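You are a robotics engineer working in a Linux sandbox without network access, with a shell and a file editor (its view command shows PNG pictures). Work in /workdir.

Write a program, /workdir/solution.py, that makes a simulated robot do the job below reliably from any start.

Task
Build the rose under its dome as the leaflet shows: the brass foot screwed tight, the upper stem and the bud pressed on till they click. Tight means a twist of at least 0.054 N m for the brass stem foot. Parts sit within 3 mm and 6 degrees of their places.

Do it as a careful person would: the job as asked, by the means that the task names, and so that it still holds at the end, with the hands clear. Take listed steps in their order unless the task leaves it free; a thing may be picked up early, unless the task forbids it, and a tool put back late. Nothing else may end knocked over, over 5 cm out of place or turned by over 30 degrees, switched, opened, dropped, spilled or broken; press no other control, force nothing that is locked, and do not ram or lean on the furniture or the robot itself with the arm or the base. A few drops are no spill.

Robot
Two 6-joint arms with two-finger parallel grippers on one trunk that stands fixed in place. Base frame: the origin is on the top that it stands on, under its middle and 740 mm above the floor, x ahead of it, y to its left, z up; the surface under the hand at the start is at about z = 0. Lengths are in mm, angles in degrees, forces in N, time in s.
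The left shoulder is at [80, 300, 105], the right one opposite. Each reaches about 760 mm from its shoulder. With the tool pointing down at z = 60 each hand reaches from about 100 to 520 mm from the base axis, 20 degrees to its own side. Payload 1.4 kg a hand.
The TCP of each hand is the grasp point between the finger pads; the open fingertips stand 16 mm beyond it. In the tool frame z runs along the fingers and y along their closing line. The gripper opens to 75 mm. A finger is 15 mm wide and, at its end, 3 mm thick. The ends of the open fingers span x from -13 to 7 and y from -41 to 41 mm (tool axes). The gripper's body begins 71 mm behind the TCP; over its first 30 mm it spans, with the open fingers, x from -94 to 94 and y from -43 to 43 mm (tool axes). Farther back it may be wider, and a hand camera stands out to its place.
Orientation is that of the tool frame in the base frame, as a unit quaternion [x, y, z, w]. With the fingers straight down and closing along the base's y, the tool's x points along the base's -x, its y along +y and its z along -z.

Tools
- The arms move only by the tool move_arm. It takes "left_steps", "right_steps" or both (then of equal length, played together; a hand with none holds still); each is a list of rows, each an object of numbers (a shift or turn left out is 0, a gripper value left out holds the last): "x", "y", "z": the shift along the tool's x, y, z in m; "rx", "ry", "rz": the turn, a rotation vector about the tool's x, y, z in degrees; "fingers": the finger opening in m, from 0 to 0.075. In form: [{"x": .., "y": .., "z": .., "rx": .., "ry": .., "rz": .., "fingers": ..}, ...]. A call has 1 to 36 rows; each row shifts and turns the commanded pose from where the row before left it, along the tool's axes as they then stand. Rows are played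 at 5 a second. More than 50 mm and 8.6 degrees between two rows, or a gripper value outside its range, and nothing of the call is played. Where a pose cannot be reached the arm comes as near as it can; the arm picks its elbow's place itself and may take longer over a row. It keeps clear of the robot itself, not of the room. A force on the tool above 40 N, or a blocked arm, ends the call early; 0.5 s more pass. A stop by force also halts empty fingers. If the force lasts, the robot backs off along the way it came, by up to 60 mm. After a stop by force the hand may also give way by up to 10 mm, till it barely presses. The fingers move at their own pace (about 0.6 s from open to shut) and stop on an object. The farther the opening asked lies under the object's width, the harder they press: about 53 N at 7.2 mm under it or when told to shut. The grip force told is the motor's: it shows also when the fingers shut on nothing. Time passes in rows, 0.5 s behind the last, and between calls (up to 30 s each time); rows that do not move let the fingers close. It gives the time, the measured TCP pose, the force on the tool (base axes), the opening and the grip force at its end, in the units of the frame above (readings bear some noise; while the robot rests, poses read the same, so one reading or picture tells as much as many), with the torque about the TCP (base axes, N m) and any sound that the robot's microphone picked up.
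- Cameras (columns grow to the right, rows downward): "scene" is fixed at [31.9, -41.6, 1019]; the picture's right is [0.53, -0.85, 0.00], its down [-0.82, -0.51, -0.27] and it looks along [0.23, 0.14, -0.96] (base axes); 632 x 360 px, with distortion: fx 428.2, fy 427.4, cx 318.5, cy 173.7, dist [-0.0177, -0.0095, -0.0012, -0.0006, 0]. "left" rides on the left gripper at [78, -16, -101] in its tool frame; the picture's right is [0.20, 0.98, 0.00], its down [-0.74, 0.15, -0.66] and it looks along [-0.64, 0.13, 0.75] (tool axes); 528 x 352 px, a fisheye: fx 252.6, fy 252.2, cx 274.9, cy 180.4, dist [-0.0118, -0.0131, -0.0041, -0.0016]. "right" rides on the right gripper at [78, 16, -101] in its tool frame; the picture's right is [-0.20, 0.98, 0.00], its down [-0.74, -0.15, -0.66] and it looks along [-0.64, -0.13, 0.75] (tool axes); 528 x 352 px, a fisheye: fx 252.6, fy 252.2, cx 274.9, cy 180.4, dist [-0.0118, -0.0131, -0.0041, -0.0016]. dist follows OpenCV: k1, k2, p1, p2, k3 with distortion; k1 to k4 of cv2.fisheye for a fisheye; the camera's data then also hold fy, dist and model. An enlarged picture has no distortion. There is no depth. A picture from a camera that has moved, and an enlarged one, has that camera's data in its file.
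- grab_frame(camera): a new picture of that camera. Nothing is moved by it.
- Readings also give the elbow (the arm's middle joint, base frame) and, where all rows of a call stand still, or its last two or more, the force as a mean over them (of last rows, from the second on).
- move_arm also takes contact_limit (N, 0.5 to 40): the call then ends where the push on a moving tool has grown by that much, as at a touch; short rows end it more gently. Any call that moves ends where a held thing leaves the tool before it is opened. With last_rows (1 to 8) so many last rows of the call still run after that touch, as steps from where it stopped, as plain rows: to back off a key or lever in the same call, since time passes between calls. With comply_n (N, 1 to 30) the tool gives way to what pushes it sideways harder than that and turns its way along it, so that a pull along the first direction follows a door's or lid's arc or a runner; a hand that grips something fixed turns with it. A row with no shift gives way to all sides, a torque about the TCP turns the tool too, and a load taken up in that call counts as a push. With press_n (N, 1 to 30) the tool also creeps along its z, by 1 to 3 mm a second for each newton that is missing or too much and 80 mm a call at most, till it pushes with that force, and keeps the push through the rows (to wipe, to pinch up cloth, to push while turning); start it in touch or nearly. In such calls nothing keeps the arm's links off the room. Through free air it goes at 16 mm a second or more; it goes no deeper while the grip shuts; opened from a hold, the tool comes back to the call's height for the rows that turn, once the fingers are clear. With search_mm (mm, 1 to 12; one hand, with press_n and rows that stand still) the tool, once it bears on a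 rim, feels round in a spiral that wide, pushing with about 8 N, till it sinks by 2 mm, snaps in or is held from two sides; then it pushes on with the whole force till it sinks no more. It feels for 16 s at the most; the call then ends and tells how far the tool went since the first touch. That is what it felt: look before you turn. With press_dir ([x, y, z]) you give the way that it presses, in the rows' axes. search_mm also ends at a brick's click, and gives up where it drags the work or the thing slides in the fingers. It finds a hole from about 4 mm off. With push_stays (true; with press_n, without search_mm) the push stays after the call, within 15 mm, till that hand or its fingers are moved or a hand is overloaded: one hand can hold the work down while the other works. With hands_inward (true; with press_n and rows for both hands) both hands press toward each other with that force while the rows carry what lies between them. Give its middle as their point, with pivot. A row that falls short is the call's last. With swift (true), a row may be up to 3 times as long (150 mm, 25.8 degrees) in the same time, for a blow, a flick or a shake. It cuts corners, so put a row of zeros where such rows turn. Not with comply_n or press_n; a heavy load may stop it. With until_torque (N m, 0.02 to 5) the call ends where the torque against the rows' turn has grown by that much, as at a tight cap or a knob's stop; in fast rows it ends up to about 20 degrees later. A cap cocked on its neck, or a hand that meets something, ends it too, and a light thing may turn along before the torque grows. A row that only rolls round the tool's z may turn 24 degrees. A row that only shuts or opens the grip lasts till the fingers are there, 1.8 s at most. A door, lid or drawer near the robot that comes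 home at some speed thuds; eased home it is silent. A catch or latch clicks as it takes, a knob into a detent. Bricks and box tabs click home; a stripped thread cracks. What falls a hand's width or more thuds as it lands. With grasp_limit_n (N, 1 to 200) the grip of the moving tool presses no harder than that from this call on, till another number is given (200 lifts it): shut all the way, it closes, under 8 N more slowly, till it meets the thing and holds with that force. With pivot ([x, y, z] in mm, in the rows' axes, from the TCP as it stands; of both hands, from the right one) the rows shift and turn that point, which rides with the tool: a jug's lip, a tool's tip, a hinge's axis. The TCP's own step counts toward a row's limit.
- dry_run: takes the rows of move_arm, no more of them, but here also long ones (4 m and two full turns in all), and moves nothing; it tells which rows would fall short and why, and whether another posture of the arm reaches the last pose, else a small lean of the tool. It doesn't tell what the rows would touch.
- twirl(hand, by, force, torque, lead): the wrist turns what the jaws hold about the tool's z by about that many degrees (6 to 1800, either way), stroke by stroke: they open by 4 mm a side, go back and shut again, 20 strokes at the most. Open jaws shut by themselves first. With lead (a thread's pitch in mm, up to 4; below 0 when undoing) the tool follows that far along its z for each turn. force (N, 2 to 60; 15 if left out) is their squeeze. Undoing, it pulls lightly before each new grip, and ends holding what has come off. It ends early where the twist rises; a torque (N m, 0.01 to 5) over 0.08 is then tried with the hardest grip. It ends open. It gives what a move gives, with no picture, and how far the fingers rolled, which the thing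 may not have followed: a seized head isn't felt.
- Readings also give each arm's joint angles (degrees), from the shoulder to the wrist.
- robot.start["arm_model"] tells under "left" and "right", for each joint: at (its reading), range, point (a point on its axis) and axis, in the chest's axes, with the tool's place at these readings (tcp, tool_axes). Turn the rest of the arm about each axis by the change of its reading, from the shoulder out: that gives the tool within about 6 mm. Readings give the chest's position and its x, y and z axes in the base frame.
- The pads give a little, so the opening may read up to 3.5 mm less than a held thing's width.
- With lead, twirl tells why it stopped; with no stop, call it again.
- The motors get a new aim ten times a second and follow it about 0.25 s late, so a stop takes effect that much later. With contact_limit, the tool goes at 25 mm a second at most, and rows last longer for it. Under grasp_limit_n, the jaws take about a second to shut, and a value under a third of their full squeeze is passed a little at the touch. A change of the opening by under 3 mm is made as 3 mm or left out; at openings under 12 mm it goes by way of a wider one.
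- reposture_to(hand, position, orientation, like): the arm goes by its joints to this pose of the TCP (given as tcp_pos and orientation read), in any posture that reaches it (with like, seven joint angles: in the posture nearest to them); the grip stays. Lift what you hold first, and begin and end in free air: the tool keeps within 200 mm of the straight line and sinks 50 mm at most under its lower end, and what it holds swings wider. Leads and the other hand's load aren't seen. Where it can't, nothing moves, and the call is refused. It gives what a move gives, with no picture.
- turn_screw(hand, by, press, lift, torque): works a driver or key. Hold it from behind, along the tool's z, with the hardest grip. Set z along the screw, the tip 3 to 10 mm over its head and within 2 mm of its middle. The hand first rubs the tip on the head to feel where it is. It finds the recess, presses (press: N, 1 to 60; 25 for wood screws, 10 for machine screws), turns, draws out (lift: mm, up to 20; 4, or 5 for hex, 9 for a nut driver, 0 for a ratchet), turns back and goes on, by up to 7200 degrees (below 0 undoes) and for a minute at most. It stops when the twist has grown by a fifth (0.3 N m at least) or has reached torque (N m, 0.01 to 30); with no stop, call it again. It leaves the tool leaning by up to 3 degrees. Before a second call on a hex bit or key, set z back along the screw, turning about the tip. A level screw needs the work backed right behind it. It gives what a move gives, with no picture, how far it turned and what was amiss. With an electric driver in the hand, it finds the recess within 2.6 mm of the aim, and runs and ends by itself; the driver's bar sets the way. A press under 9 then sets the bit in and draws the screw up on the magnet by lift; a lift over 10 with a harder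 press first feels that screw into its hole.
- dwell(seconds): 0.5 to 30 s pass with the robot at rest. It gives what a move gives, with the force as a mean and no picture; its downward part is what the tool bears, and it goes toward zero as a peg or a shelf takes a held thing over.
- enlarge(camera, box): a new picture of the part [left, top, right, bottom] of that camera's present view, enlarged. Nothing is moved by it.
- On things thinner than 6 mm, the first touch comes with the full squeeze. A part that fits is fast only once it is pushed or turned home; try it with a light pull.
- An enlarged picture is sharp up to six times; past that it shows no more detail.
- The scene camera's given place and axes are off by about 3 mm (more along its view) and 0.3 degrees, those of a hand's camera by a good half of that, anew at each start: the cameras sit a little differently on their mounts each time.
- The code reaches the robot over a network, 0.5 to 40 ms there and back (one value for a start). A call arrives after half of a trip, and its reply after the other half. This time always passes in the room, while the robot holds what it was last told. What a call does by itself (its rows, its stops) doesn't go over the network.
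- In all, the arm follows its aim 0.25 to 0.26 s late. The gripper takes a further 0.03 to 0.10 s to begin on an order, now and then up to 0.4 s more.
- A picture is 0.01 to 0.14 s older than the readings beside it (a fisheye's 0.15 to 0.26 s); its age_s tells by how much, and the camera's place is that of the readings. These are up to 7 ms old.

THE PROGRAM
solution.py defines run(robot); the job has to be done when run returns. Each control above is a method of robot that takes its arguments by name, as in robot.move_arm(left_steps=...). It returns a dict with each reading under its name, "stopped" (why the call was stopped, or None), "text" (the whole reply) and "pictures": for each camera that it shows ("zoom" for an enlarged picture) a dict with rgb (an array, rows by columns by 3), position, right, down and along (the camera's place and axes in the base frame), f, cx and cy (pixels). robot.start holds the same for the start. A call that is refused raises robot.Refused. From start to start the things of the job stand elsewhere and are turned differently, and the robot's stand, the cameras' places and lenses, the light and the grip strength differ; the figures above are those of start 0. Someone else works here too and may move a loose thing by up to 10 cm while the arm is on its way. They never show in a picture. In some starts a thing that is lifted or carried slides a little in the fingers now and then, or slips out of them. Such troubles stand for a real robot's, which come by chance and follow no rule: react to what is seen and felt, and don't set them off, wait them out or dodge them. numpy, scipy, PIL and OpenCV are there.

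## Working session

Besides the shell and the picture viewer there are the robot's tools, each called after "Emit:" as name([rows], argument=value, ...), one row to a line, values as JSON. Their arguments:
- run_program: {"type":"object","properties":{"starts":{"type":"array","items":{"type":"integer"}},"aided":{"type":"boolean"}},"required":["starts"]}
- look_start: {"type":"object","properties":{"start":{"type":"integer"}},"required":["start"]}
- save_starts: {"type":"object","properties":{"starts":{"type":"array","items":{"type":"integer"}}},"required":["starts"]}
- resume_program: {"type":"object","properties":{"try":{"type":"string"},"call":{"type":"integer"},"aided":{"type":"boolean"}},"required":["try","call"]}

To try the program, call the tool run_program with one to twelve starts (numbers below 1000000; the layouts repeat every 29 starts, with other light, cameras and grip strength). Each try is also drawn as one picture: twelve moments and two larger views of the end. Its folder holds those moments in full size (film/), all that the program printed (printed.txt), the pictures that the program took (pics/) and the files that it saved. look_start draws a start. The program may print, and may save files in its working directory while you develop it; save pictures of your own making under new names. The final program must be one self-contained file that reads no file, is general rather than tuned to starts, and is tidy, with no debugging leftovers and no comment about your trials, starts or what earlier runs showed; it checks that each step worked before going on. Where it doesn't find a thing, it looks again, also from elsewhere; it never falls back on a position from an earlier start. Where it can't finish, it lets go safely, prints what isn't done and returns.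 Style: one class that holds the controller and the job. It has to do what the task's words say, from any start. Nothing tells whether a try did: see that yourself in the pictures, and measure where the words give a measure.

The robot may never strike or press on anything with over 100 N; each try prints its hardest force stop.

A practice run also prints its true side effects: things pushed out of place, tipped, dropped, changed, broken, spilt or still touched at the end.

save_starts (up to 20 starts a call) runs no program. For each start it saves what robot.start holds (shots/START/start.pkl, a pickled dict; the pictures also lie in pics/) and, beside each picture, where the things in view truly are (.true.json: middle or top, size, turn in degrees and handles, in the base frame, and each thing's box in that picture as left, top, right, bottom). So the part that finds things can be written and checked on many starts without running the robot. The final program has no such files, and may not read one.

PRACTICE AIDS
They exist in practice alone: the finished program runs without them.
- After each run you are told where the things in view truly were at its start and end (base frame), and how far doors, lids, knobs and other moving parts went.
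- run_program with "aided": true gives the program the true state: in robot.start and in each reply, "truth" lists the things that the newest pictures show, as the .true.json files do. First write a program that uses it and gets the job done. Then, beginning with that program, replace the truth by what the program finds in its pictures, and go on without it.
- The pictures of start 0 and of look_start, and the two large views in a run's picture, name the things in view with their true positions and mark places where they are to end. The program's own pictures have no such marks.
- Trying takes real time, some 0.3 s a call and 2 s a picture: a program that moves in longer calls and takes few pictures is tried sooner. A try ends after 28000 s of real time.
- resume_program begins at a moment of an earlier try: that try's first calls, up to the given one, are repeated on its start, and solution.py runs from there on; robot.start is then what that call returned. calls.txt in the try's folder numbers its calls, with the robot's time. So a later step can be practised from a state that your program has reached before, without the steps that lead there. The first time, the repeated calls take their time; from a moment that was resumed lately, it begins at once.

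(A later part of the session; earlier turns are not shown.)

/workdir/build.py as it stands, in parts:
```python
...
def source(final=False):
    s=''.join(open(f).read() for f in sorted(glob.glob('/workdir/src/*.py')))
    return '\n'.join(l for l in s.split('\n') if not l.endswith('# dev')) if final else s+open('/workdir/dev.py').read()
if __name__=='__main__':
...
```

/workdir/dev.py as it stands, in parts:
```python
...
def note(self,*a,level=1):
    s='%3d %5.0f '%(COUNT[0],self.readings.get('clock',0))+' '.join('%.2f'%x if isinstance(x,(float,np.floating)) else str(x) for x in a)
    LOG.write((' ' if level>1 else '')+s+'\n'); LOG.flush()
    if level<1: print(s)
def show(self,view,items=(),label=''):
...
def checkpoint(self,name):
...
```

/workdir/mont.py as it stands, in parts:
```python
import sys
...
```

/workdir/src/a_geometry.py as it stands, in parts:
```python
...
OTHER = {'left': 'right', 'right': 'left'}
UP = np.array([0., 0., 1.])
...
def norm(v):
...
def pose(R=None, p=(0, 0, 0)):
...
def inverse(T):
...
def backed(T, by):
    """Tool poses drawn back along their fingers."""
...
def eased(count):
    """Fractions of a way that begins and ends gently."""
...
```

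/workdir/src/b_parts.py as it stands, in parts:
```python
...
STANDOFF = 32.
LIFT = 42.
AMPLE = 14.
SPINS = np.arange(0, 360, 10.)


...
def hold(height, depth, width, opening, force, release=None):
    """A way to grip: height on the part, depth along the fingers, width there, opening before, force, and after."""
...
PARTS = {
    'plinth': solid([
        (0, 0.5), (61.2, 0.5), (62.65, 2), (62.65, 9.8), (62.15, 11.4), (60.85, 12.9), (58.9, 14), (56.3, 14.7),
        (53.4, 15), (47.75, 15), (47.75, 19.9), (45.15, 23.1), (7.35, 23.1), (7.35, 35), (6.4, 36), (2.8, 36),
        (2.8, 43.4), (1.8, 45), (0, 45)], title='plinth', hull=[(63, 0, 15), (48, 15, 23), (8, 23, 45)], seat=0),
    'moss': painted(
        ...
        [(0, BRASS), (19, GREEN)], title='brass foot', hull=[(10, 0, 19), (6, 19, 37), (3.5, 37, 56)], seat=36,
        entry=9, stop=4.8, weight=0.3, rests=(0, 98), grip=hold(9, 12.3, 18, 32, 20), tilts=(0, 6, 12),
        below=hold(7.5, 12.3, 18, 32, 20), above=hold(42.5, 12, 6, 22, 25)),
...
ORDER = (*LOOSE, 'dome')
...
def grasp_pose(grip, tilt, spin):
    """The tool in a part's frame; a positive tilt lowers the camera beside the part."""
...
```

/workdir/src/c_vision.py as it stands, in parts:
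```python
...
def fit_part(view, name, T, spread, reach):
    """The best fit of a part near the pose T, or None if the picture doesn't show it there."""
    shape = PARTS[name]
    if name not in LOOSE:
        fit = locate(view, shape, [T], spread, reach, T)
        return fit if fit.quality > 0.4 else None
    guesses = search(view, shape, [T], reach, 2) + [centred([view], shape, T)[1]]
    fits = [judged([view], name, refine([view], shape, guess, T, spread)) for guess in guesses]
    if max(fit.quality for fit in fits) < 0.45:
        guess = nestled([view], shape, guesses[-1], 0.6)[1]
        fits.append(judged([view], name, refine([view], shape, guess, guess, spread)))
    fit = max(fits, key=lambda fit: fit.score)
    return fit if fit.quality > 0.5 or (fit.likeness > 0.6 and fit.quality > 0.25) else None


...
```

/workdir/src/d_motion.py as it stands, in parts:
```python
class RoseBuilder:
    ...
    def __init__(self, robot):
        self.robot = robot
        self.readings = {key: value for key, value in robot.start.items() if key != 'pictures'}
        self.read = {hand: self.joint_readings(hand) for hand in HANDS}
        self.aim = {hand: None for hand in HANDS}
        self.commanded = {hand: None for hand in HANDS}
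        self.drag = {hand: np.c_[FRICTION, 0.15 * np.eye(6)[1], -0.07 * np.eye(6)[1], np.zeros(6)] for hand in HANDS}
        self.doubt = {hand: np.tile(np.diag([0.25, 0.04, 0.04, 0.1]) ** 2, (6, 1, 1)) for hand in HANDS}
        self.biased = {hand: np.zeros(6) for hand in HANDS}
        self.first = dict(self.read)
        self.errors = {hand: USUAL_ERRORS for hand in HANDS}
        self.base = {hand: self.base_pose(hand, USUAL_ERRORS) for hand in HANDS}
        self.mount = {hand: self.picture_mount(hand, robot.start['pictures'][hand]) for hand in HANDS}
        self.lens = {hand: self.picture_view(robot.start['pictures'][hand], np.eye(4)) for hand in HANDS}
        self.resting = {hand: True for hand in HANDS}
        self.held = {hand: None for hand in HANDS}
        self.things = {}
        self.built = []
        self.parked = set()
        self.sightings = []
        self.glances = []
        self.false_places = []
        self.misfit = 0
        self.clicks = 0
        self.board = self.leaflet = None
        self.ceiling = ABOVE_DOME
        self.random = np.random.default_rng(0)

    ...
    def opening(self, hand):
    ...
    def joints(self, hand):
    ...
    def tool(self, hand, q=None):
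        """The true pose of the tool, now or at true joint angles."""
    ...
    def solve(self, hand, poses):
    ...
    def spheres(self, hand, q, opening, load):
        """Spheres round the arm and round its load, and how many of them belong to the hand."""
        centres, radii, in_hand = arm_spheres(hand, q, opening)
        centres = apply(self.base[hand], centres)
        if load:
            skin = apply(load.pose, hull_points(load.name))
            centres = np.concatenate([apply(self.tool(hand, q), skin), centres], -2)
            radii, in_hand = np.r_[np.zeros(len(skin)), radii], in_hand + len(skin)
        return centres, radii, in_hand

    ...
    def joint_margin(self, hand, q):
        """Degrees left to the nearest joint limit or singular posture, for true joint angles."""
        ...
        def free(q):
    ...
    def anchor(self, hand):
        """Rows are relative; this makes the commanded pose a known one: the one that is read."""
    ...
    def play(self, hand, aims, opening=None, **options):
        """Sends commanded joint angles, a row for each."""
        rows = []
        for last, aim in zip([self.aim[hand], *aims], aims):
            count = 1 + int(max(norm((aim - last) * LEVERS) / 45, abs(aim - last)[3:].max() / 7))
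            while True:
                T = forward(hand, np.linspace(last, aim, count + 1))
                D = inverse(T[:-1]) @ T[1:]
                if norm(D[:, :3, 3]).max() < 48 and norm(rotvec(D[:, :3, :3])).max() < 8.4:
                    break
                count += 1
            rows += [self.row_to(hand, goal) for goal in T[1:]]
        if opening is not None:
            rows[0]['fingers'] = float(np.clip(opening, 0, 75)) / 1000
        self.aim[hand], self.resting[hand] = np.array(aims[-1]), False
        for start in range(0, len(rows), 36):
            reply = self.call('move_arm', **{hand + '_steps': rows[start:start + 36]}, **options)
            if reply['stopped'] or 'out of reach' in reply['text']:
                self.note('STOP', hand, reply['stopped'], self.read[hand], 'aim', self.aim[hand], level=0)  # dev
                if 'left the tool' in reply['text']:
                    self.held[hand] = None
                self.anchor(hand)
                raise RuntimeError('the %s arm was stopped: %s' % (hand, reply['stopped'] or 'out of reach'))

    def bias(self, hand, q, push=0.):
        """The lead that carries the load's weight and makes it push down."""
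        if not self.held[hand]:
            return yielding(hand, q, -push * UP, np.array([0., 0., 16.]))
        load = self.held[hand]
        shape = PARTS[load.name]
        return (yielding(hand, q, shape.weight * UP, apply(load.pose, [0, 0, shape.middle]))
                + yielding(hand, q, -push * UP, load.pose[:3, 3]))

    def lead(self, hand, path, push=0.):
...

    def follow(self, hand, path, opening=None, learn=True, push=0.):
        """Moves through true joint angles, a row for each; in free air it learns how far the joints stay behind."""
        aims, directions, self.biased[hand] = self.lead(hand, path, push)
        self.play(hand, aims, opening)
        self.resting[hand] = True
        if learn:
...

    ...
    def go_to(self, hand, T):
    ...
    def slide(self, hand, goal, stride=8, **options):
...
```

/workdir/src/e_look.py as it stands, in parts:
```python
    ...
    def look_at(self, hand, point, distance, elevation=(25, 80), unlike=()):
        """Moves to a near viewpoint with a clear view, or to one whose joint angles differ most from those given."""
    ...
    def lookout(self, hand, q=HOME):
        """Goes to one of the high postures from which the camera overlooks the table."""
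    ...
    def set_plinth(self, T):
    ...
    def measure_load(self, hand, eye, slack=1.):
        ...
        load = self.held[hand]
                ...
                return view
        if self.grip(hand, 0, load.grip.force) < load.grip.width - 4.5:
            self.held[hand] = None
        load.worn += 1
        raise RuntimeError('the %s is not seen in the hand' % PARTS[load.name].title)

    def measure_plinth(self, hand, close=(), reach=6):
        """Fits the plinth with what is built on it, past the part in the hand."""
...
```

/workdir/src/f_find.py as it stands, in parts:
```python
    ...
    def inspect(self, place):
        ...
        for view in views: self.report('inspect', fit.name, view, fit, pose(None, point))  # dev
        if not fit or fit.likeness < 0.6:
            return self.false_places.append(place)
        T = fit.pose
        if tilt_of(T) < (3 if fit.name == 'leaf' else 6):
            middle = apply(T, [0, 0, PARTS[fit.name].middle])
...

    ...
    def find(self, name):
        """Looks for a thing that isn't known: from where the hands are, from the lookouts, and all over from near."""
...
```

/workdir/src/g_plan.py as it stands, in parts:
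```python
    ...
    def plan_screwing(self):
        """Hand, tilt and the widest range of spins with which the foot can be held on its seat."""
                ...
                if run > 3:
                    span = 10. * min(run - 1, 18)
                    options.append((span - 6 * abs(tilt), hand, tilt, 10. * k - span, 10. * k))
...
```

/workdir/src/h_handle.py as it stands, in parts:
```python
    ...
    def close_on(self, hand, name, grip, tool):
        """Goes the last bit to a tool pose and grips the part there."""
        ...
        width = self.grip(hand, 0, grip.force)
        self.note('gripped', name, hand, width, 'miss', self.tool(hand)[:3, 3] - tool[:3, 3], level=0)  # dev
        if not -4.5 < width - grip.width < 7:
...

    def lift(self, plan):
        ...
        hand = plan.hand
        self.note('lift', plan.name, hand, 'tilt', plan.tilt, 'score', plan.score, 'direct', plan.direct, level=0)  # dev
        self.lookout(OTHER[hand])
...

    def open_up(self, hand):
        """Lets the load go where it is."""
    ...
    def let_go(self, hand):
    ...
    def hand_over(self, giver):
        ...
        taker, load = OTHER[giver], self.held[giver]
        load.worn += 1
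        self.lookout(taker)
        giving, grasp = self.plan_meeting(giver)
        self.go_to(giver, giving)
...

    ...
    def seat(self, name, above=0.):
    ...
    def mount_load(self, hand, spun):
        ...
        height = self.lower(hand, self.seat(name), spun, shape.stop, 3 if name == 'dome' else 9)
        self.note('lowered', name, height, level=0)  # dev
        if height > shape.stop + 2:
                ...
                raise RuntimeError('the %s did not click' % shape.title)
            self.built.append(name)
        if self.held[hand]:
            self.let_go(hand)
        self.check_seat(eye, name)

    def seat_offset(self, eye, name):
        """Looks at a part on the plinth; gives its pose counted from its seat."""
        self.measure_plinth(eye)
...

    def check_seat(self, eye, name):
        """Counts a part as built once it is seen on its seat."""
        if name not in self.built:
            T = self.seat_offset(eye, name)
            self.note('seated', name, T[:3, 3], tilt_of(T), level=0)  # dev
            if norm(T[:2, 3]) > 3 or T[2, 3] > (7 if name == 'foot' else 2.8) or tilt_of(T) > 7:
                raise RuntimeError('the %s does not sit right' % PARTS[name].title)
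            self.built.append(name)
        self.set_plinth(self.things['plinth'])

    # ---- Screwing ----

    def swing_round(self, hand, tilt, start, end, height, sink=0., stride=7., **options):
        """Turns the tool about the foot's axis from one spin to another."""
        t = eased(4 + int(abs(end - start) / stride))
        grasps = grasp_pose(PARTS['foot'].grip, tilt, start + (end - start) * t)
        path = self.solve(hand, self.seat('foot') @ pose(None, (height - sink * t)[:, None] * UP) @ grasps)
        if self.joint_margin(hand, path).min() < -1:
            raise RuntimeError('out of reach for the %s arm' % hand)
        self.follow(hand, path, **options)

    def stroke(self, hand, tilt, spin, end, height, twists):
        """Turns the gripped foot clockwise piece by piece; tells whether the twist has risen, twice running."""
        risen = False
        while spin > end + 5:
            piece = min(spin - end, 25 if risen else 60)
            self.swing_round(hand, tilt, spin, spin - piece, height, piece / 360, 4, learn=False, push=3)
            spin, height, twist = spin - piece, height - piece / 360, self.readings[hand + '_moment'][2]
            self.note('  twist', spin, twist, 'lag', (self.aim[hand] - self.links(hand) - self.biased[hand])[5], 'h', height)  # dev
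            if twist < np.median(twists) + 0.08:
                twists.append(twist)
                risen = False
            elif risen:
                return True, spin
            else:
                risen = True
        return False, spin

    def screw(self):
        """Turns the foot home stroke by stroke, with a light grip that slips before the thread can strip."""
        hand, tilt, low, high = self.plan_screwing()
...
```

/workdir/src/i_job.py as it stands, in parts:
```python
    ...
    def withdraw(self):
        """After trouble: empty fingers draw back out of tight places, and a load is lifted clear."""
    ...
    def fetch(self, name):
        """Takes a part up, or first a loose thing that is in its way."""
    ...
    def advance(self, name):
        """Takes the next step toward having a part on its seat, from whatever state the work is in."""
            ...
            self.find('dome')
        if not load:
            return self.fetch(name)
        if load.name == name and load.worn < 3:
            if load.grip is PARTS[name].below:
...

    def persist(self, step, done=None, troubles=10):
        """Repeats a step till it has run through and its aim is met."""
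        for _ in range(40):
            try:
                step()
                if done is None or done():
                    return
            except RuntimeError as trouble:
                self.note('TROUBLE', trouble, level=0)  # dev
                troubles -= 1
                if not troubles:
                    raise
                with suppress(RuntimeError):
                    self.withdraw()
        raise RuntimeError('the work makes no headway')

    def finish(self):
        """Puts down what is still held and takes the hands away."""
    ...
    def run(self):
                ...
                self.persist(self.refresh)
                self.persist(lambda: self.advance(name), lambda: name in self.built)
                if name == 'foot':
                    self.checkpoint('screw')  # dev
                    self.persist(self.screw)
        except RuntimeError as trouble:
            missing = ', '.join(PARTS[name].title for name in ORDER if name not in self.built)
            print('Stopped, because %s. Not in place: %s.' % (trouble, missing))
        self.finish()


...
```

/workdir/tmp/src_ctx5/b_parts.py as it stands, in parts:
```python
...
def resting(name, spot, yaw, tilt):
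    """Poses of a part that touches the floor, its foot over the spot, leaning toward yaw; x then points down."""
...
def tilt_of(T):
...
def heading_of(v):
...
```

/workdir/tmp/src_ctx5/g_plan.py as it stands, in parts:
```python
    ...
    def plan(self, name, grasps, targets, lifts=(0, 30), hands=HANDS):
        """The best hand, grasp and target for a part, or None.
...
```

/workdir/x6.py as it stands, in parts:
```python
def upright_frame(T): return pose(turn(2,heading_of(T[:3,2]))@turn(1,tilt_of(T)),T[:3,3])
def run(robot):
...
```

```bash
cd /workdir/runs/040_start38; sed -n 415,480p dev.log | grep -v -E "watch|twist" | cut -c1-220; ls v06[6-9]*; python /workdir/mont.py /workdir/tmp/m1.png 3 500 v0660* v0661* v0662* v0663* v0664* v0665* v0666* v0667* v0668* v0669* v067* v068* v069* 2>&1 | tail -1
```

```text
628  1411 lift stem right tilt -85 score 20.75 direct True
637  1426 measure stem right q 0.77 like 0.78 shown 1.00 [ 223.7  -120.91   14.83] tilt 85.86 shift [ 0.51 -1.32 -0.15] turn 0.11
639  1430 measure stem right q 0.73 like 0.78 shown 1.00 [ 223.83 -120.9    15.18] tilt 85.85 shift [0.13 0.01 0.35] turn 0.06
651  1457 gripped stem right 12.50 miss [ 0.51 -0.33 -0.06]
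653  1461 load stem right q 0.75 like 0.75 shown 0.72 [ 228.54 -121.95   56.89] tilt 85.92 shift [ 0.66 -0.27 -0.26] turn 1.25
653  1461 meeting stem [ 326.91 -152.82   56.3 ] tilt 0.00 apart 10.17 n 263 [14.96]
664  1482 load stem right q 0.69 like 0.82 shown 0.72 [ 331.16 -146.35   45.83] tilt 56.22 shift [-0.1   0.03 -0.04] turn 0.13
671  1501 measure stem left NONE [ 331.16 -146.35   45.83]
671  1501 TROUBLE the upper stem is not where it was
676  1519 meeting stem [ 276.93 -208.41   56.12] tilt 0.00 apart 10.61 n 241 [13.99]
681  1528 load stem right q 0.68 like 0.84 shown 0.72 [ 279.69 -205.58   44.13] tilt 53.64 shift [ 0.04 -0.05  0.12] turn 0.12
688  1548 measure stem left q 0.51 like 0.62 shown 1.00 [ 280.03 -206.62   42.92] tilt 54.23 shift [ 0.33 -1.03 -1.21] turn 0.74
690  1552 measure stem left q 0.50 like 0.64 shown 1.00 [ 279.99 -206.3    42.58] tilt 54.26 shift [-0.04  0.32 -0.34] turn 0.08
692  1555 measure stem left q 0.40 like 0.68 shown 1.00 [ 280.42 -206.35   42.85] tilt 54.27 shift [ 0.43 -0.06  0.26] turn 0.11
697  1567 gripped stem left 16.10 miss [-0.64  0.2  -0.17]
703  1576 load stem left q 0.48 like 0.87 shown 0.74 [ 280.36 -206.98   43.58] tilt 54.44 shift [-0.29  0.31 -0.1 ] turn 0.12
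705  1586 parking stem [250. -84.   9.] 93.10
716  1606 load stem left q 0.55 like 0.88 shown 0.74 [250.39 -83.83  33.52] tilt 0.24 shift [ 0.03 -0.15  0.04] turn 0.33
720  1616   down 0 [ 0.49 -1.13 -0.55] ft [-0.3, 1.3, 1.1]
721  1619   down 0 [ 0.57 -0.13 -1.76] ft [-1.7, 2.5, 1.1]
722  1621   down 0 [ 0.06 -0.15 -1.64] ft [0.4, -0.1, 3.9]
723  1624   down 1 [ 0.06 -0.22 -1.77] ft [-1.1, 3.5, 2.4]
728  1632 measure stem left q 0.51 like 0.70 shown 1.00 [250.53 -84.06   7.03] tilt 0.15 shift [ 1.14 -0.37 -1.97] turn 0.15
728  1632 lift stem left tilt 12 score 24.49 direct True
734  1642 measure stem left q 0.53 like 0.75 shown 1.00 [249.4  -85.21   7.1 ] tilt 0.13 shift [-1.13 -1.15  0.07] turn 0.02
736  1646 measure stem left q 0.48 like 0.79 shown 1.00 [249.02 -85.08   7.13] tilt 0.11 shift [-0.38  0.13  0.03] turn 0.21
740  1655 gripped stem left 15.60 miss [-0.21 -0.36 -0.58]
742  1659 load stem left q 0.57 like 0.87 shown 0.74 [249.18 -83.84  49.94] tilt 0.10 shift [-0.06 -0.18  0.16] turn 0.12
v0664_127_load-stem.jpg
v0671_128_measure-stem.jpg
v0681_129_load-stem.jpg
v0688_130_measure-stem.jpg
v0690_131_measure-stem.jpg
v0692_132_measure-stem.jpg
FileNotFoundError: [Errno 2] No such file or directory: 'v0660*'
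```

```bash
cd /workdir/runs/040_start38; python /workdir/mont.py /workdir/tmp/m1.png 3 500 v0664* v0671* v0681* v0688* v0690* v0692*
```

```text
(no output)
```

View /workdir/tmp/m1.png

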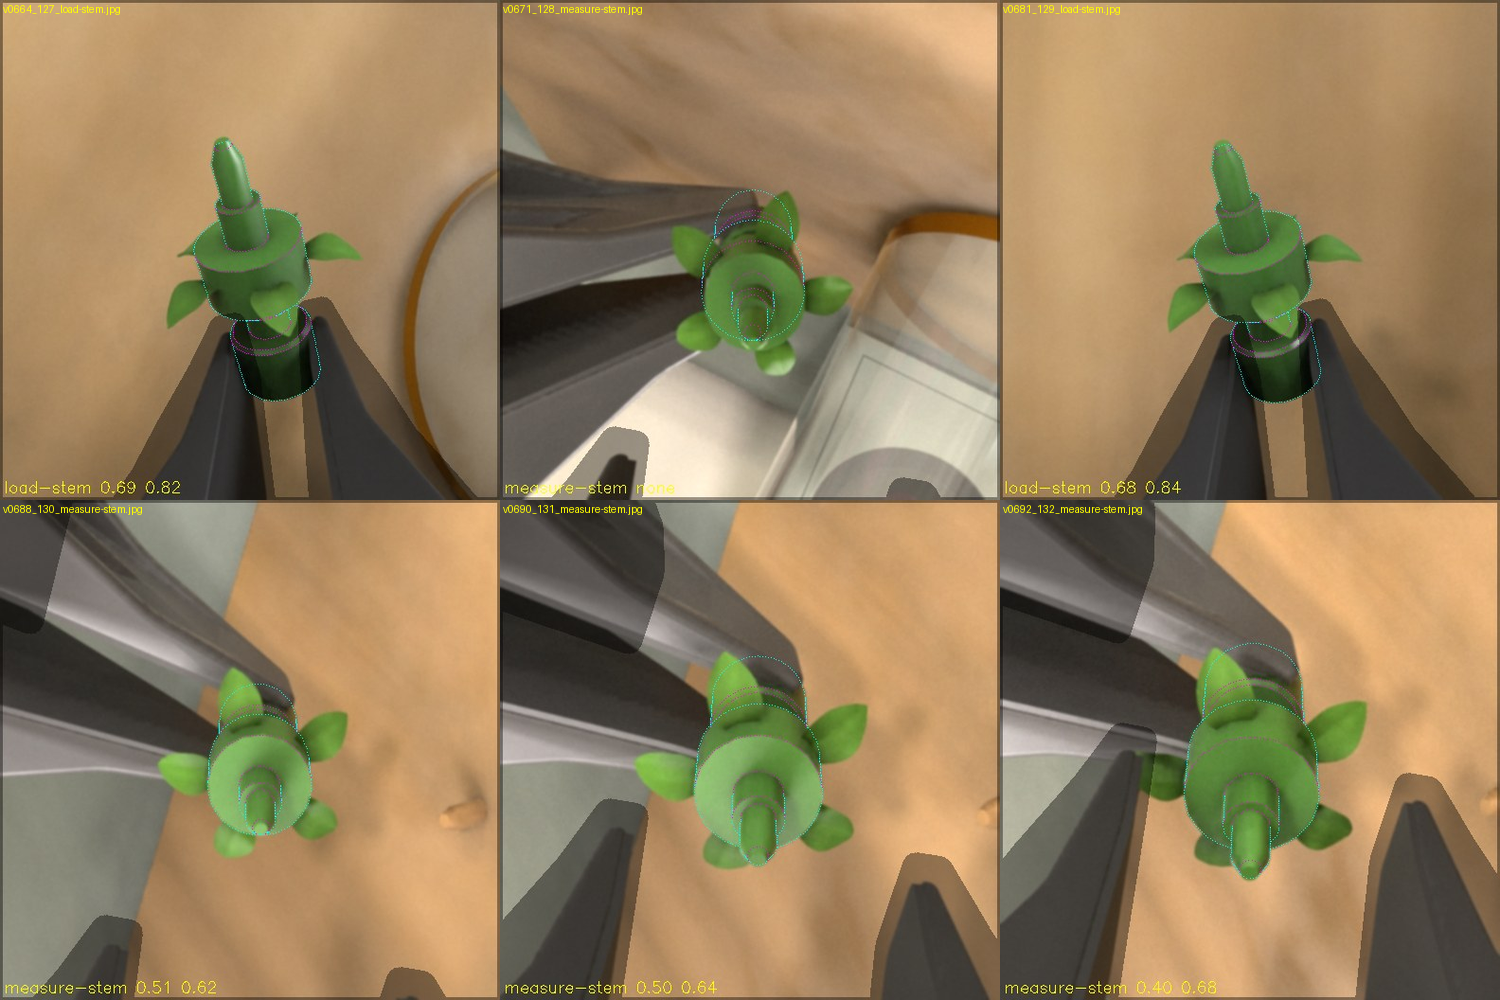

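```bash
cd /workdir
python - <<'EOF'
import re
def sub(f,a,b,n=1):
    s=open(f).read(); assert s.count(a)>=1,(f,a); assert n!=1 or s.count(a)==1,(f,a,s.count(a)); open(f,'w').write(s.replace(a,b))
D,E,F,G,H,I,C=['/workdir/src/'+x for x in ('d_motion.py','e_look.py','f_find.py','g_plan.py','h_handle.py','i_job.py','c_vision.py')]
sub(D,'''                if 'left the tool' in reply['text']:
                    self.held[hand] = None
                self.anchor(hand)
                raise RuntimeError('the %s arm was stopped: %s' % (hand, reply['stopped'] or 'out of reach'))
''','''                self.anchor(hand)
                self.check_load(hand)
                raise RuntimeError('the %s arm was stopped: %s' % (hand, reply['stopped'] or 'out of reach'))
        self.check_load(hand)

    def check_load(self, hand):
        load = self.held[hand]
        if load and self.opening(hand) < load.grip.width - 4.5:
            self.held[hand] = None
            self.things.pop(load.name, None)
            raise RuntimeError('the %s has slipped out of the fingers' % PARTS[load.name].title)
''')
sub(D,'''    def follow(self, hand, path, opening=None, learn=True, push=0.):''','''    def follow(self, hand, path, opening=None, learn=True, push=0., **options):''')
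sub(D,'''        self.play(hand, aims, opening)
        self.resting[hand] = True''','''        self.play(hand, aims, opening, **options)
        self.resting[hand] = True''')
sub(D,'''        self.clicks = 0
''','''        self.clicks = 0
        self.tight = False
''')
sub(E,'''        if self.grip(hand, 0, load.grip.force) < load.grip.width - 4.5:
            self.held[hand] = None
        load.worn += 1
''','''        load.worn += 1
        self.grip(hand, 0, load.grip.force)
''')
sub(C,'''(fit.likeness > 0.6 and fit.quality > 0.25)''','''(fit.score > 0.73 and fit.quality > 0.22)''')
sub(F,'''fit.likeness < 0.6:''','''fit.likeness < 0.5:''')
sub(F,'''        if tilt_of(T) < (3 if fit.name == 'leaf' else 6):''','''        if tilt_of(T) < {'leaf': 3, 'moss': 6}.get(fit.name, 11):''')
s=open(H).read()
a=s.index("    def check_seat(self")
s=s[:a]+'''    def check_seat(self, eye, name):
        """Counts a part as built once it is seen on its seat; in doubt it looks again from elsewhere."""
        shape = PARTS[name]
        for again in (False, True, True):
            self.find('plinth')
            if again:
                self.lookout(OTHER[eye])
                self.look_at(eye, self.seat(name, shape.middle)[:3, 3], np.array([150, 220]) + 1.2 * shape.middle,
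                             (15, 45), [self.joints(eye)])
            with suppress(RuntimeError):
                T = self.seat_offset(eye, name)
                self.note('seated', name, T[:3, 3], tilt_of(T), level=0)  # dev
                if norm(T[:2, 3]) < 3 and T[2, 3] < (7 if name == 'foot' else 2.8) and tilt_of(T) < 7:
                    return self.count_built(name)
        raise RuntimeError('the %s does not sit right' % shape.title)

    def count_built(self, name):
        self.built.append(name)
        self.set_plinth(self.things['plinth'])

    # ---- Screwing ----

    def swing_round(self, hand, tilt, start, end, height, sink=0., stride=7., **options):
        """Turns the tool about the foot's axis from one spin to another."""
        t = eased(4 + int(abs(end - start) / stride))
        grasps = grasp_pose(PARTS['foot'].grip, tilt, start + (end - start) * t)
        path = self.solve(hand, self.seat('foot') @ pose(None, (height - sink * t)[:, None] * UP) @ grasps)
        if self.joint_margin(hand, path).min() < -1:
            raise RuntimeError('out of reach for the %s arm' % hand)
        self.follow(hand, path, **options)

    def spin_of(self, hand, near):
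        """How the tool is turned about the foot's axis."""
        across = (inverse(self.seat('foot')) @ self.tool(hand))[:3, 1]
        return near + (heading_of(across) + 90 - near) % 360 - 180

    def stroke(self, hand, tilt, start, end, height, idle):
        """Turns the gripped foot clockwise. Where the twist rises it nips the foot up; tells whether that held.

        idle gathers the twist that is read while the foot runs free. The push keeps the plinth from turning."""
        try:
            self.swing_round(hand, tilt, start, end, height, (start - end) / 360, 7, learn=False, push=5,
                             until_torque=0.06)
            idle.append(self.readings[hand + '_moment'][2])
            return False
        except RuntimeError as stop:
            if 'torque' not in str(stop):
                raise
        spin = self.spin_of(hand, (start + end) / 2)
        for spin in np.arange(spin, max(end, spin - 45), -3):
            self.swing_round(hand, tilt, spin, spin - 3, height, learn=False, push=11)
            self.note('  nip', spin, self.readings[hand + '_moment'][2], np.median(idle), self.opening(hand))  # dev
            if self.readings[hand + '_moment'][2] > np.median(idle) + NIP:
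                return True
        return False

    def screw(self):
        """Turns the foot home stroke by stroke, till it is felt to be tight and seen to be down."""
        hand, tilt, low, high = self.plan_screwing()
        self.note('screwing', hand, tilt, low, high, level=0)  # dev
        grip, idle, tight = PARTS['foot'].grip, [0.07], False
        grasp = grasp_pose(grip, tilt, high)
        self.lookout(OTHER[hand])
        self.grip(hand, grip.opening)
        self.go_to(hand, backed(self.seat('foot') @ grasp, STANDOFF))
        for stroke in range(30):
            height = self.seat_height(hand)
            self.note('stroke', stroke, 'height', height, 'tight', tight, idle[-1], level=1 - tight)  # dev
            if tight and height < 1.8:
                self.tight = True
                return self.slide(hand, backed(self.tool(hand), STANDOFF), 4)
            if stroke:
                self.swing_round(hand, tilt, self.spin_of(hand, (low + high) / 2), high, height)
            else:
                self.slide(hand, backed(self.seat('foot', height) @ grasp, 5), 4)
            self.measure_plinth(hand)
            self.things['foot'] = self.seat('foot', height)
            try:
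                self.close_on(hand, 'foot', grip, self.things['foot'] @ grasp)
                tight = self.stroke(hand, tilt, high, low, height, idle)
            finally:
                self.set_plinth(self.things['plinth'])
                if self.held[hand]:
                    self.open_up(hand)
        raise RuntimeError('the foot did not come tight')

    def seat_height(self, hand):
        """How far the foot stands above its seat."""
        self.built.remove('foot')
        try:
            return self.seat_offset(hand, 'foot')[2, 3]
        finally:
            self.built.append('foot')
'''
s=s.replace('''            self.built.append(name)
        if self.held[hand]:
            self.let_go(hand)
        self.check_seat(eye, name)
''','''            self.built.append(name)
        if self.held[hand]:
            self.let_go(hand)
        if name in self.built:
            return self.set_plinth(self.things['plinth'])
        self.check_seat(eye, name)
''')
open(H,'w').write(s)
sub('/workdir/src/b_parts.py','''AMPLE = 14.
''','''AMPLE = 14.
NIP = 0.13
''')
sub('/workdir/src/b_parts.py',"grip=hold(9, 12.3, 18, 32, 20)","grip=hold(9, 12.3, 18, 32, 25)")
sub(I,'''        if not load:
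            return self.fetch(name)
''','''        if not load:
            return self.screw() if name in self.built else self.fetch(name)
''')
sub(I,'''                self.persist(lambda: self.advance(name), lambda: name in self.built)
                if name == 'foot':
                    self.checkpoint('screw')  # dev
                    self.persist(self.screw)
        except RuntimeError as trouble:
            missing = ', '.join(PARTS[name].title for name in ORDER if name not in self.built)
            print('Stopped, because %s. Not in place: %s.' % (trouble, missing))
''','''                self.persist(lambda: self.advance(name), lambda: self.is_done(name))
        except Exception as trouble:
            missing = ', '.join(PARTS[name].title for name in ORDER if not self.is_done(name))
            print('Stopped, because %s. Not done: %s.' % (trouble, missing))
''')
sub(I,'''    def persist(self, step, done=None, troubles=10):
        """Repeats a step till it has run through and its aim is met."""
        for _ in range(40):
            try:
                step()
                if done is None or done():
                    return
            except RuntimeError as trouble:
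                self.note('TROUBLE', trouble, level=0)  # dev
                troubles -= 1
                if not troubles:
                    raise
                with suppress(RuntimeError):
                    self.withdraw()
''','''    def is_done(self, name):
        return name in self.built and (self.tight or name != 'foot') and not any(self.held.values())

    def persist(self, step, done=None, troubles=10):
        """Repeats a step till its aim is met, or else till it has run through."""
        for _ in range(40):
            try:
                if done and done():
                    return
                step()
                if not done:
                    return
            except Exception as trouble:
                self.note('TROUBLE', trouble if type(trouble) is RuntimeError else traceback.format_exc(), level=0)  # dev
                troubles -= 1
                if not troubles:
                    raise
                with suppress(RuntimeError):
                    self.withdraw()
''')
EOF
sed -n 1,200p src/i_job.py | sed -n 40,112p
```

```text
    def advance(self, name):
        """Takes the next step toward having a part on its seat, from whatever state the work is in."""
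        hand = next((hand for hand in HANDS if self.held[hand]), None)
        load = hand and self.held[hand]
        self.find('plinth')
        if not load or load.name != 'dome':
            self.find('dome')
        if not load:
            return self.screw() if name in self.built else self.fetch(name)
        if load.name == name and load.worn < 3:
            if load.grip is PARTS[name].below:
                return self.hand_over(hand)
            score, spun = self.rate_seat(hand, name, inverse(load.pose))
            if load.grip is PARTS[name].grip and tilt_of(load.rest) < 45 and score > 0:
                return self.mount_load(hand, spun)
        load.worn += 1
        self.park(hand)

    def is_done(self, name):
        return name in self.built and (self.tight or name != 'foot') and not any(self.held.values())

    def persist(self, step, done=None, troubles=10):
        """Repeats a step till its aim is met, or else till it has run through."""
        for _ in range(40):
            try:
                if done and done():
                    return
                step()
                if not done:
                    return
            except Exception as trouble:
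                self.note('TROUBLE', trouble if type(trouble) is RuntimeError else traceback.format_exc(), level=0)  # dev
                troubles -= 1
                if not troubles:
                    raise
                with suppress(RuntimeError):
                    self.withdraw()
        raise RuntimeError('the work makes no headway')

    def finish(self):
        """Puts down what is still held and takes the hands away."""
        for hand in HANDS:
            with suppress(RuntimeError):
                self.persist(lambda: self.held[hand] and self.park(hand), troubles=3)
        for hand in sorted(HANDS, key=lambda hand: -self.tool(hand)[2, 3]):
            with suppress(RuntimeError):
                self.persist(lambda: self.lookout(hand), troubles=3)

    def run(self):
        try:
            for hand in HANDS:
                self.persist(lambda: self.retract(hand))
            self.persist(self.survey)
            for name in ORDER:
                self.checkpoint(name)  # dev
                self.persist(self.refresh)
                self.persist(lambda: self.advance(name), lambda: self.is_done(name))
        except Exception as trouble:
            missing = ', '.join(PARTS[name].title for name in ORDER if not self.is_done(name))
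            print('Stopped, because %s. Not done: %s.' % (trouble, missing))
        self.finish()


def run(robot):
    RoseBuilder(robot).run()
```

```bash
cd /workdir; cat > ed.py <<'EOF'
def sub(f,a,b,n=1):
    s=open(f).read(); assert s.count(a)>=1,(f,a); assert n!=1 or s.count(a)==1,(f,a,s.count(a)); open(f,'w').write(s.replace(a,b))
A,B,C,D,E,F,G,H,I=['/workdir/src/'+x for x in ('a_geometry.py','b_parts.py','c_vision.py','d_motion.py','e_look.py','f_find.py','g_plan.py','h_handle.py','i_job.py')]
EOF
python - <<'EOF'
exec(open('/workdir/ed.py').read())
sub(I,"return name in self.built and (self.tight or name != 'foot') and not any(self.held.values())","return name in self.built and (self.tight or name != 'foot')")
sub(B,'NIP = 0.13','NIP = 0.11')
sub(H,'push=11','push=10')
sub(H,'''sink=0., stride=7., **options):
        """Turns the tool about the foot's axis from one spin to another."""
        t = eased(4 + int(abs(end - start) / stride))
''','''sink=0., **options):
        """Turns the tool about the foot's axis from one spin to another."""
        t = np.linspace(0, 1, 3 + int(abs(end - start) / 6.5))[1:]
''')
sub(H,'''            self.swing_round(hand, tilt, start, end, height, (start - end) / 360, 7, learn=False, push=5,
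                             until_torque=0.06)''','''            self.swing_round(hand, tilt, start, end, height, 0.5, learn=False, push=5, until_torque=0.06)''')
sub(D,"abs(aim - last)[3:].max() / 7))","abs(aim - last)[3:].max() / 8))")
sub(G,"span = 10. * min(run - 1, 18)","span = 10. * min(run - 1, 17)")
sub(I,'''            if load:
                self.things.pop(load.name, None)
            for _ in range(3):''','''            if load:
                self.things.pop(load.name, None)
            elif self.readings[hand + '_gripper_force'] > 2:
                self.grip(hand, self.opening(hand) + 8, 8)
            for _ in range(3):''')
# quieter
s=open(H).read()
s=s.replace("'miss', self.tool(hand)[:3, 3] - tool[:3, 3], level=0)","'miss', self.tool(hand)[:3, 3] - tool[:3, 3])").replace("'direct', plan.direct, level=0)","'direct', plan.direct)").replace("name, height, level=0)","name, height)").replace("tilt_of(T), level=0)","tilt_of(T))").replace("low, high, level=0)","low, high)").replace(", level=1 - tight)",")")
open(H,'w').write(s)
sub(D,"'aim', self.aim[hand], level=0)","'aim', self.aim[hand])")
sub(I,"        self.finish()\n","        self.finish()\n        self.note('END', self.built, level=0)  # dev\n")
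sub('/workdir/dev.py',"    if level<1: print(s)","    if level<1: print(s[:110])")
EOF
python build.py
```

```text
2136 lines
```

Emit:
run_program(starts=[29,33,36,41])

```text
start 29: the program ran to its end; ended at 3389 s after 1647 calls; force stops 0; side effects: none; picture: runs/043_start29/film.png
truly, at the start (base frame, mm): round plinth middle [214.0, 5.0, 32.0], turned -9.0 degrees; moss ring middle [219.0, 240.0, 15.0], turned -91.0 degrees; leaf trio middle [254.0, 365.0, 16.0], turned 70.0 degrees; petal cup middle [332.0, 130.0, 23.0], turned -9.0 degrees; clear dome middle [360.0, -33.0, 100.0], turned -91.0 degrees; brass stem foot middle [359.0, 42.0, 16.0], turned -19.0 degrees; upper stem middle [305.0, -162.0, 18.0], turned 19.0 degrees; inner bud middle [426.0, 236.0, 29.0], turned 8.0 degrees; rose dome leaflet middle [571.0, 118.0, 133.0], turned -90.0 degrees; rose dome board middle [291.0, 103.0, 9.0], turned -91.0 degrees; kraft stock box middle [638.0, 454.0, 23.0], turned -88.0 degrees; kraft stock box middle [638.0, 546.0, 23.0], turned -94.0 degrees; kraft stock box middle [638.0, 638.0, 23.0], turned -87.0 degrees
truly, at the end (base frame, mm): round plinth middle [220.0, 3.0, 32.0], turned -9.0 degrees; moss ring middle [220.0, 4.0, 38.0], turned 88.0 degrees; leaf trio middle [228.0, 2.0, 88.0], turned -8.0 degrees; petal cup middle [220.0, 3.0, 133.0], turned -40.0 degrees; clear dome middle [221.0, 3.0, 115.0], turned -72.0 degrees; brass stem foot middle [220.0, 3.0, 73.0], turned -78.0 degrees; upper stem middle [220.0, 3.0, 114.0], turned -71.0 degrees; inner bud middle [220.0, 3.0, 147.0], turned -42.0 degrees; rose dome board middle [292.0, 103.0, 9.0], turned -91.0 degrees; rose dome leaflet middle [571.0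, 118.0, 133.0], turned -90.0 degrees
241   570 TROUBLE no free way for the right arm
241   570 TROUBLE no free way for the right arm
241   570 TROUBLE no free way for the right arm
404   940 TROUBLE no free way for the right arm
1191  2473 TROUBLE the leaf trio is not where it was
1647  3389 END ['moss', 'foot', 'leaf', 'stem', 'cup', 'bud', 'dome']

start 33: the program ran to its end; ended at 2782 s after 1365 calls; force stops 0; side effects: none; picture: runs/043_start33/film.png
truly, at the start (base frame, mm): round plinth middle [310.0, -50.0, 32.0], turned -90.0 degrees; moss ring middle [265.0, 85.0, 15.0], turned -90.0 degrees; leaf trio middle [304.0, 196.0, 16.0], turned -71.0 degrees; petal cup middle [397.0, 73.0, 23.0], turned -45.0 degrees; clear dome middle [412.0, -185.0, 100.0], turned -90.0 degrees; brass stem foot middle [291.0, -136.0, 16.0], turned 97.0 degrees; inner bud middle [474.0, 150.0, 29.0], turned 80.0 degrees; rose dome leaflet middle [597.0, -123.0, 133.0], turned -92.0 degrees; rose dome board middle [340.0, -50.0, 9.0], turned -90.0 degrees; kraft stock box middle [688.0, 304.0, 23.0], turned -88.0 degrees; kraft stock box middle [688.0, 396.0, 23.0], turned -94.0 degrees
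truly, at the end (base frame, mm): round plinth middle [312.0, -50.0, 32.0], turned -91.0 degrees; moss ring middle [312.0, -50.0, 38.0], turned -122.0 degrees; leaf trio middle [309.0, -57.0, 88.0], turned -121.0 degrees; petal cup middle [312.0, -50.0, 133.0], turned -34.0 degrees; clear dome middle [313.0, -49.0, 115.0], turned -65.0 degrees; brass stem foot middle [312.0, -50.0, 73.0], turned 76.0 degrees; upper stem middle [312.0, -50.0, 114.0], turned -176.0 degrees; inner bud middle [312.0, -50.0, 147.0], turned 39.0 degrees; rose dome board middle [340.0, -51.0, 9.0], turned -90.0 degrees; rose dome leaflet middle [597.0, -123.0, 133.0], turned -92.0 degrees
1365  2782 END ['moss', 'foot', 'leaf', 'stem', 'cup', 'bud', 'dome']

start 36: the program ran to its end; ended at 2251 s after 1060 calls; force stops 0; side effects: none; picture: runs/043_start36/film.png
truly, at the start (base frame, mm): round plinth middle [310.0, -50.0, 32.0], turned -90.0 degrees; moss ring middle [265.0, 85.0, 15.0], turned -90.0 degrees; leaf trio middle [485.0, 159.0, 8.0], turned -87.0 degrees; petal cup middle [361.0, 61.0, 23.0], turned -176.0 degrees; clear dome middle [345.0, -199.0, 100.0], turned 18.0 degrees; brass stem foot middle [406.0, -16.0, 16.0], turned -67.0 degrees; upper stem middle [177.0, -176.0, 8.0], turned -65.0 degrees; inner bud middle [381.0, 254.0, 29.0], turned 97.0 degrees; rose dome board middle [340.0, -50.0, 9.0], turned -90.0 degrees; rose dome leaflet middle [621.0, -85.0, 133.0], turned -90.0 degrees; kraft stock box middle [688.0, 304.0, 23.0], turned -88.0 degrees; kraft stock box middle [688.0, 396.0, 23.0], turned -94.0 degrees; kraft stock box middle [688.0, 488.0, 23.0], turned -87.0 degrees
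truly, at the end (base frame, mm): round plinth middle [310.0, -46.0, 32.0], turned -155.0 degrees; moss ring middle [309.0, -46.0, 38.0], turned -1.0 degrees; leaf trio middle [306.0, -53.0, 88.0], turned -124.0 degrees; petal cup middle [310.0, -47.0, 133.0], turned -155.0 degrees; clear dome middle [310.0, -46.0, 115.0], turned 50.0 degrees; brass stem foot middle [310.0, -46.0, 73.0], turned 53.0 degrees; upper stem middle [310.0, -46.0, 114.0], turned -173.0 degrees; inner bud middle [310.0, -46.0, 147.0], turned 55.0 degrees; rose dome board middle [340.0, -50.0, 9.0], turned -90.0 degrees
339   759 TROUBLE the brass foot has slipped out of the fingers
372   827 TROUBLE the brass foot has slipped out of the fingers
397   865 TROUBLE the brass foot has slipped out of the fingers
1060  2251 END ['moss', 'foot', 'leaf', 'stem', 'cup', 'bud', 'dome']

start 41: the program ran to its end; ended at 3369 s after 1647 calls; force stops 0; side effects: none; picture: runs/043_start41/film.png
truly, at the start (base frame, mm): round plinth middle [305.0, -32.0, 32.0], turned -91.0 degrees; moss ring middle [262.0, 103.0, 15.0], turned -91.0 degrees; leaf trio middle [314.0, 212.0, 16.0], turned -148.0 degrees; petal cup middle [372.0, 102.0, 23.0], turned -91.0 degrees; clear dome middle [405.0, -169.0, 100.0], turned -91.0 degrees; brass stem foot middle [417.0, -76.0, 16.0], turned -16.0 degrees; inner bud middle [409.0, 340.0, 20.0], turned 13.0 degrees; rose dome board middle [335.0, -33.0, 9.0], turned -91.0 degrees; kraft stock box middle [688.0, 304.0, 23.0], turned -88.0 degrees; rose dome leaflet middle [613.0, -51.0, 133.0], turned -94.0 degrees; kraft stock box middle [688.0, 396.0, 23.0], turned -94.0 degrees
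truly, at the end (base frame, mm): round plinth middle [306.0, -34.0, 32.0], turned -93.0 degrees; moss ring middle [306.0, -34.0, 38.0], turned 53.0 degrees; leaf trio middle [300.0, -28.0, 88.0], turned 129.0 degrees; petal cup middle [306.0, -34.0, 133.0], turned -98.0 degrees; clear dome middle [305.0, -33.0, 115.0], turned -59.0 degrees; brass stem foot middle [306.0, -34.0, 73.0], turned 16.0 degrees; upper stem middle [306.0, -34.0, 114.0], turned 61.0 degrees; inner bud middle [306.0, -34.0, 147.0], turned -152.0 degrees
1264  2594 TROUBLE the petal cup does not go down to its seat
1309  2686 TROUBLE the petal cup does not go down to its seat
1351  2771 TROUBLE the petal cup does not go down to its seat
1465  2999 TROUBLE the hands have no place to meet
1465  2999 TROUBLE the hands have no place to meet
1647  3369 END ['moss', 'foot', 'leaf', 'stem', 'cup', 'bud', 'dome']
```

```bash
cd /workdir; cat > lg.sh <<'EOF'
#!/bin/bash
# lg.sh run [from to] : main events
f=$(ls -d /workdir/runs/$1)/dev.log
if [ -z "$2" ]; then grep -E "checkpoint|TROUBLE|STOP|lift|parking|meeting|screwing|seated|lowered|heard|tight True|END|gripped (moss|leaf|stem|cup|bud|dome)" $f | cut -c1-${W:-130}
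else awk -v a=$2 -v b=$3 '$1>=a && $1<=b' $f | grep -v -E "${X:-watch}" | cut -c1-${W:-170}; fi
EOF
chmod +x lg.sh; ./lg.sh 043_start29; for s in 29 33 36 41; do awk '{print $4}' runs/043_start$s/calls.txt | sort | uniq -c | tr '\n' ' '; grep -c watch runs/043_start$s/dev.log; done
```

```text
162   408 checkpoint moss 162
168   421 lift moss left tilt 0 score 16.01 direct True
180   449 gripped moss left 56.80 miss [-0.33 -0.62  0.33]
208   507 lowered moss -0.43
214   515 seated moss [ 0.14  0.45 -0.32] 0.11
214   515 checkpoint foot 214
222   530 lift foot right tilt -125 score 17.80 direct True
241   570 meeting foot [ 233.84 -155.98   60.61] tilt 0.00 apart 23.58 n 272 [2.38]
241   570 TROUBLE no free way for the right arm
241   570 meeting foot [280.45 -51.35 136.79] tilt 0.00 apart 24.76 n 220 [8.61]
241   570 TROUBLE no free way for the right arm
241   570 meeting foot [419.82 -76.53 174.47] tilt 0.00 apart 23.08 n 244 [9.7]
241   570 TROUBLE no free way for the right arm
241   570 parking foot [223.15 129.24  21.1 ] 95.76
265   651 lift foot left tilt -95 score 29.52 direct True
290   706 meeting foot [340.21  43.64  91.13] tilt 0.00 apart 24.85 n 180 [13.47]
323   782 parking foot [ 219.11 -158.18    9.  ] 94.06
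348   833 lift foot right tilt 0 score 26.67 direct True
397   930 lowered foot 3.41
403   938 seated foot [0.34 0.12 4.16] 0.52
403   938 screwing right 0 390.00 540.00
404   940 TROUBLE no free way for the right arm
404   940 screwing right 0 390.00 540.00
422   981 STOP right stopped in row 4 (right hand): the torque grew by the amount asked; the commanded pose is now the measured on
449  1033 STOP right stopped in row 5 (right hand): the torque grew by the amount asked; the commanded pose is now the measured on
476  1085 STOP right stopped in row 6 (right hand): the torque grew by the amount asked; the commanded pose is now the measured on
504  1140 STOP right stopped in row 5 (right hand): the torque grew by the amount asked; the commanded pose is now the measured on
530  1189 STOP right stopped in row 4 (right hand): the torque grew by the amount asked; the commanded pose is now the measured on
556  1239 STOP right stopped in row 5 (right hand): the torque grew by the amount asked; the commanded pose is now the measured on
583  1292 STOP right stopped in row 6 (right hand): the torque grew by the amount asked; the commanded pose is now the measured on
610  1344 STOP right stopped in row 5 (right hand): the torque grew by the amount asked; the commanded pose is now the measured on
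635  1392 STOP right stopped in row 6 (right hand): the torque grew by the amount asked; the commanded pose is now the measured on
664  1449 STOP right stopped in row 4 (right hand): the torque grew by the amount asked; the commanded pose is now the measured on
689  1497 STOP right stopped in row 6 (right hand): the torque grew by the amount asked; the commanded pose is now the measured on
714  1545 STOP right stopped in row 9 (right hand): the torque grew by the amount asked; the commanded pose is now the measured on
741  1598 STOP right stopped in row 5 (right hand): the torque grew by the amount asked; the commanded pose is now the measured on
770  1655 STOP right stopped in row 5 (right hand): the torque grew by the amount asked; the commanded pose is now the measured on
795  1703 STOP right stopped in row 5 (right hand): the torque grew by the amount asked; the commanded pose is now the measured on
821  1753 STOP right stopped in row 5 (right hand): the torque grew by the amount asked; the commanded pose is now the measured on
847  1803 STOP right stopped in row 6 (right hand): the torque grew by the amount asked; the commanded pose is now the measured on
873  1852 STOP right stopped in row 5 (right hand): the torque grew by the amount asked; the commanded pose is now the measured on
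900  1905 STOP right stopped in row 5 (right hand): the torque grew by the amount asked; the commanded pose is now the measured on
925  1952 STOP right stopped in row 5 (right hand): the torque grew by the amount asked; the commanded pose is now the measured on
950  2000 STOP right stopped in row 5 (right hand): the torque grew by the amount asked; the commanded pose is now the measured on
975  2047 STOP right stopped in row 5 (right hand): the torque grew by the amount asked; the commanded pose is now the measured on
1001  2097 STOP right stopped in row 5 (right hand): the torque grew by the amount asked; the commanded pose is now the measured o
1029  2152 STOP right stopped in row 4 (right hand): the torque grew by the amount asked; the commanded pose is now the measured o
1054  2199 STOP right stopped in row 6 (right hand): the torque grew by the amount asked; the commanded pose is now the measured o
1081  2253 STOP right stopped in row 8 (right hand): the torque grew by the amount asked; the commanded pose is now the measured o
1106  2302 STOP right stopped in row 5 (right hand): the torque grew by the amount asked; the commanded pose is now the measured o
1131  2350 STOP right stopped in row 6 (right hand): the torque grew by the amount asked; the commanded pose is now the measured o
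1158  2406 STOP right stopped in row 15 (right hand): the torque grew by the amount asked; the commanded pose is now the measured 
1176  2439 stroke 29 height -0.78 tight True 0.07
1177  2443 checkpoint leaf 1177
1187  2460 lift leaf left tilt 6 score 14.18 direct True
1191  2473 TROUBLE the leaf trio is not where it was
1196  2481 lift leaf left tilt 6 score 14.18 direct True
1214  2522 gripped leaf left 13.20 miss [ 1.76 -1.5   1.2 ]
1261  2619 lowered leaf 3.04
1267  2627 seated leaf [-0.26  1.48  2.12] 0.88
1267  2627 checkpoint stem 1267
1275  2641 lift stem right tilt -85 score 7.91 direct True
1287  2663 gripped stem right 13.00 miss [ 0.48 -0.05 -0.32]
1289  2667 meeting stem [ 340.54 -131.06  137.28] tilt 0.00 apart 10.49 n 162 [14.23]
1313  2722 gripped stem left 15.80 miss [-0.8  -0.64  0.38]
1322  2743 parking stem [204.61 128.3    9.  ] 88.90
1344  2787 lift stem right tilt 12 score 29.34 direct True
1373  2852 gripped stem right 15.80 miss [-0.24 -0.94 -0.84]
1411  2922 lowered stem 1.36
1423  2944 checkpoint cup 1423
1432  2961 lift cup left tilt 18 score 26.99 direct True
1445  2988 gripped cup left 58.00 miss [ 0.38 -0.47  0.41]
1495  3090 lowered cup 0.79
1501  3098 seated cup [ 0.44 -1.31 -0.65] 1.35
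1501  3098 checkpoint bud 1501
1508  3112 lift bud left tilt 18 score 20.26 direct True
1521  3140 gripped bud left 35.60 miss [-0.01 -0.56  0.37]
1554  3200 lowered bud 1.87
1564  3219 checkpoint dome 1564
1571  3233 lift dome right tilt 53 score 29.54 direct True
1584  3260 gripped dome right 22.80 miss [-0.35  1.06  0.41]
1637  3365 lowered dome 2.06
1643  3374 seated dome [1.29 0.46 1.43] 0.14
1647  3389 END ['moss', 'foot', 'leaf', 'stem', 'cup', 'bud', 'dome']
     32 dwell     344 enlarge      26 grab_frame    1214 move_arm      31 reposture_to 166
     27 dwell     308 enlarge      25 grab_frame     981 move_arm      24 reposture_to 198
     17 dwell     306 enlarge      28 grab_frame     702 move_arm       7 reposture_to 236
     27 dwell     376 enlarge      25 grab_frame    1197 move_arm      22 reposture_to 256
```

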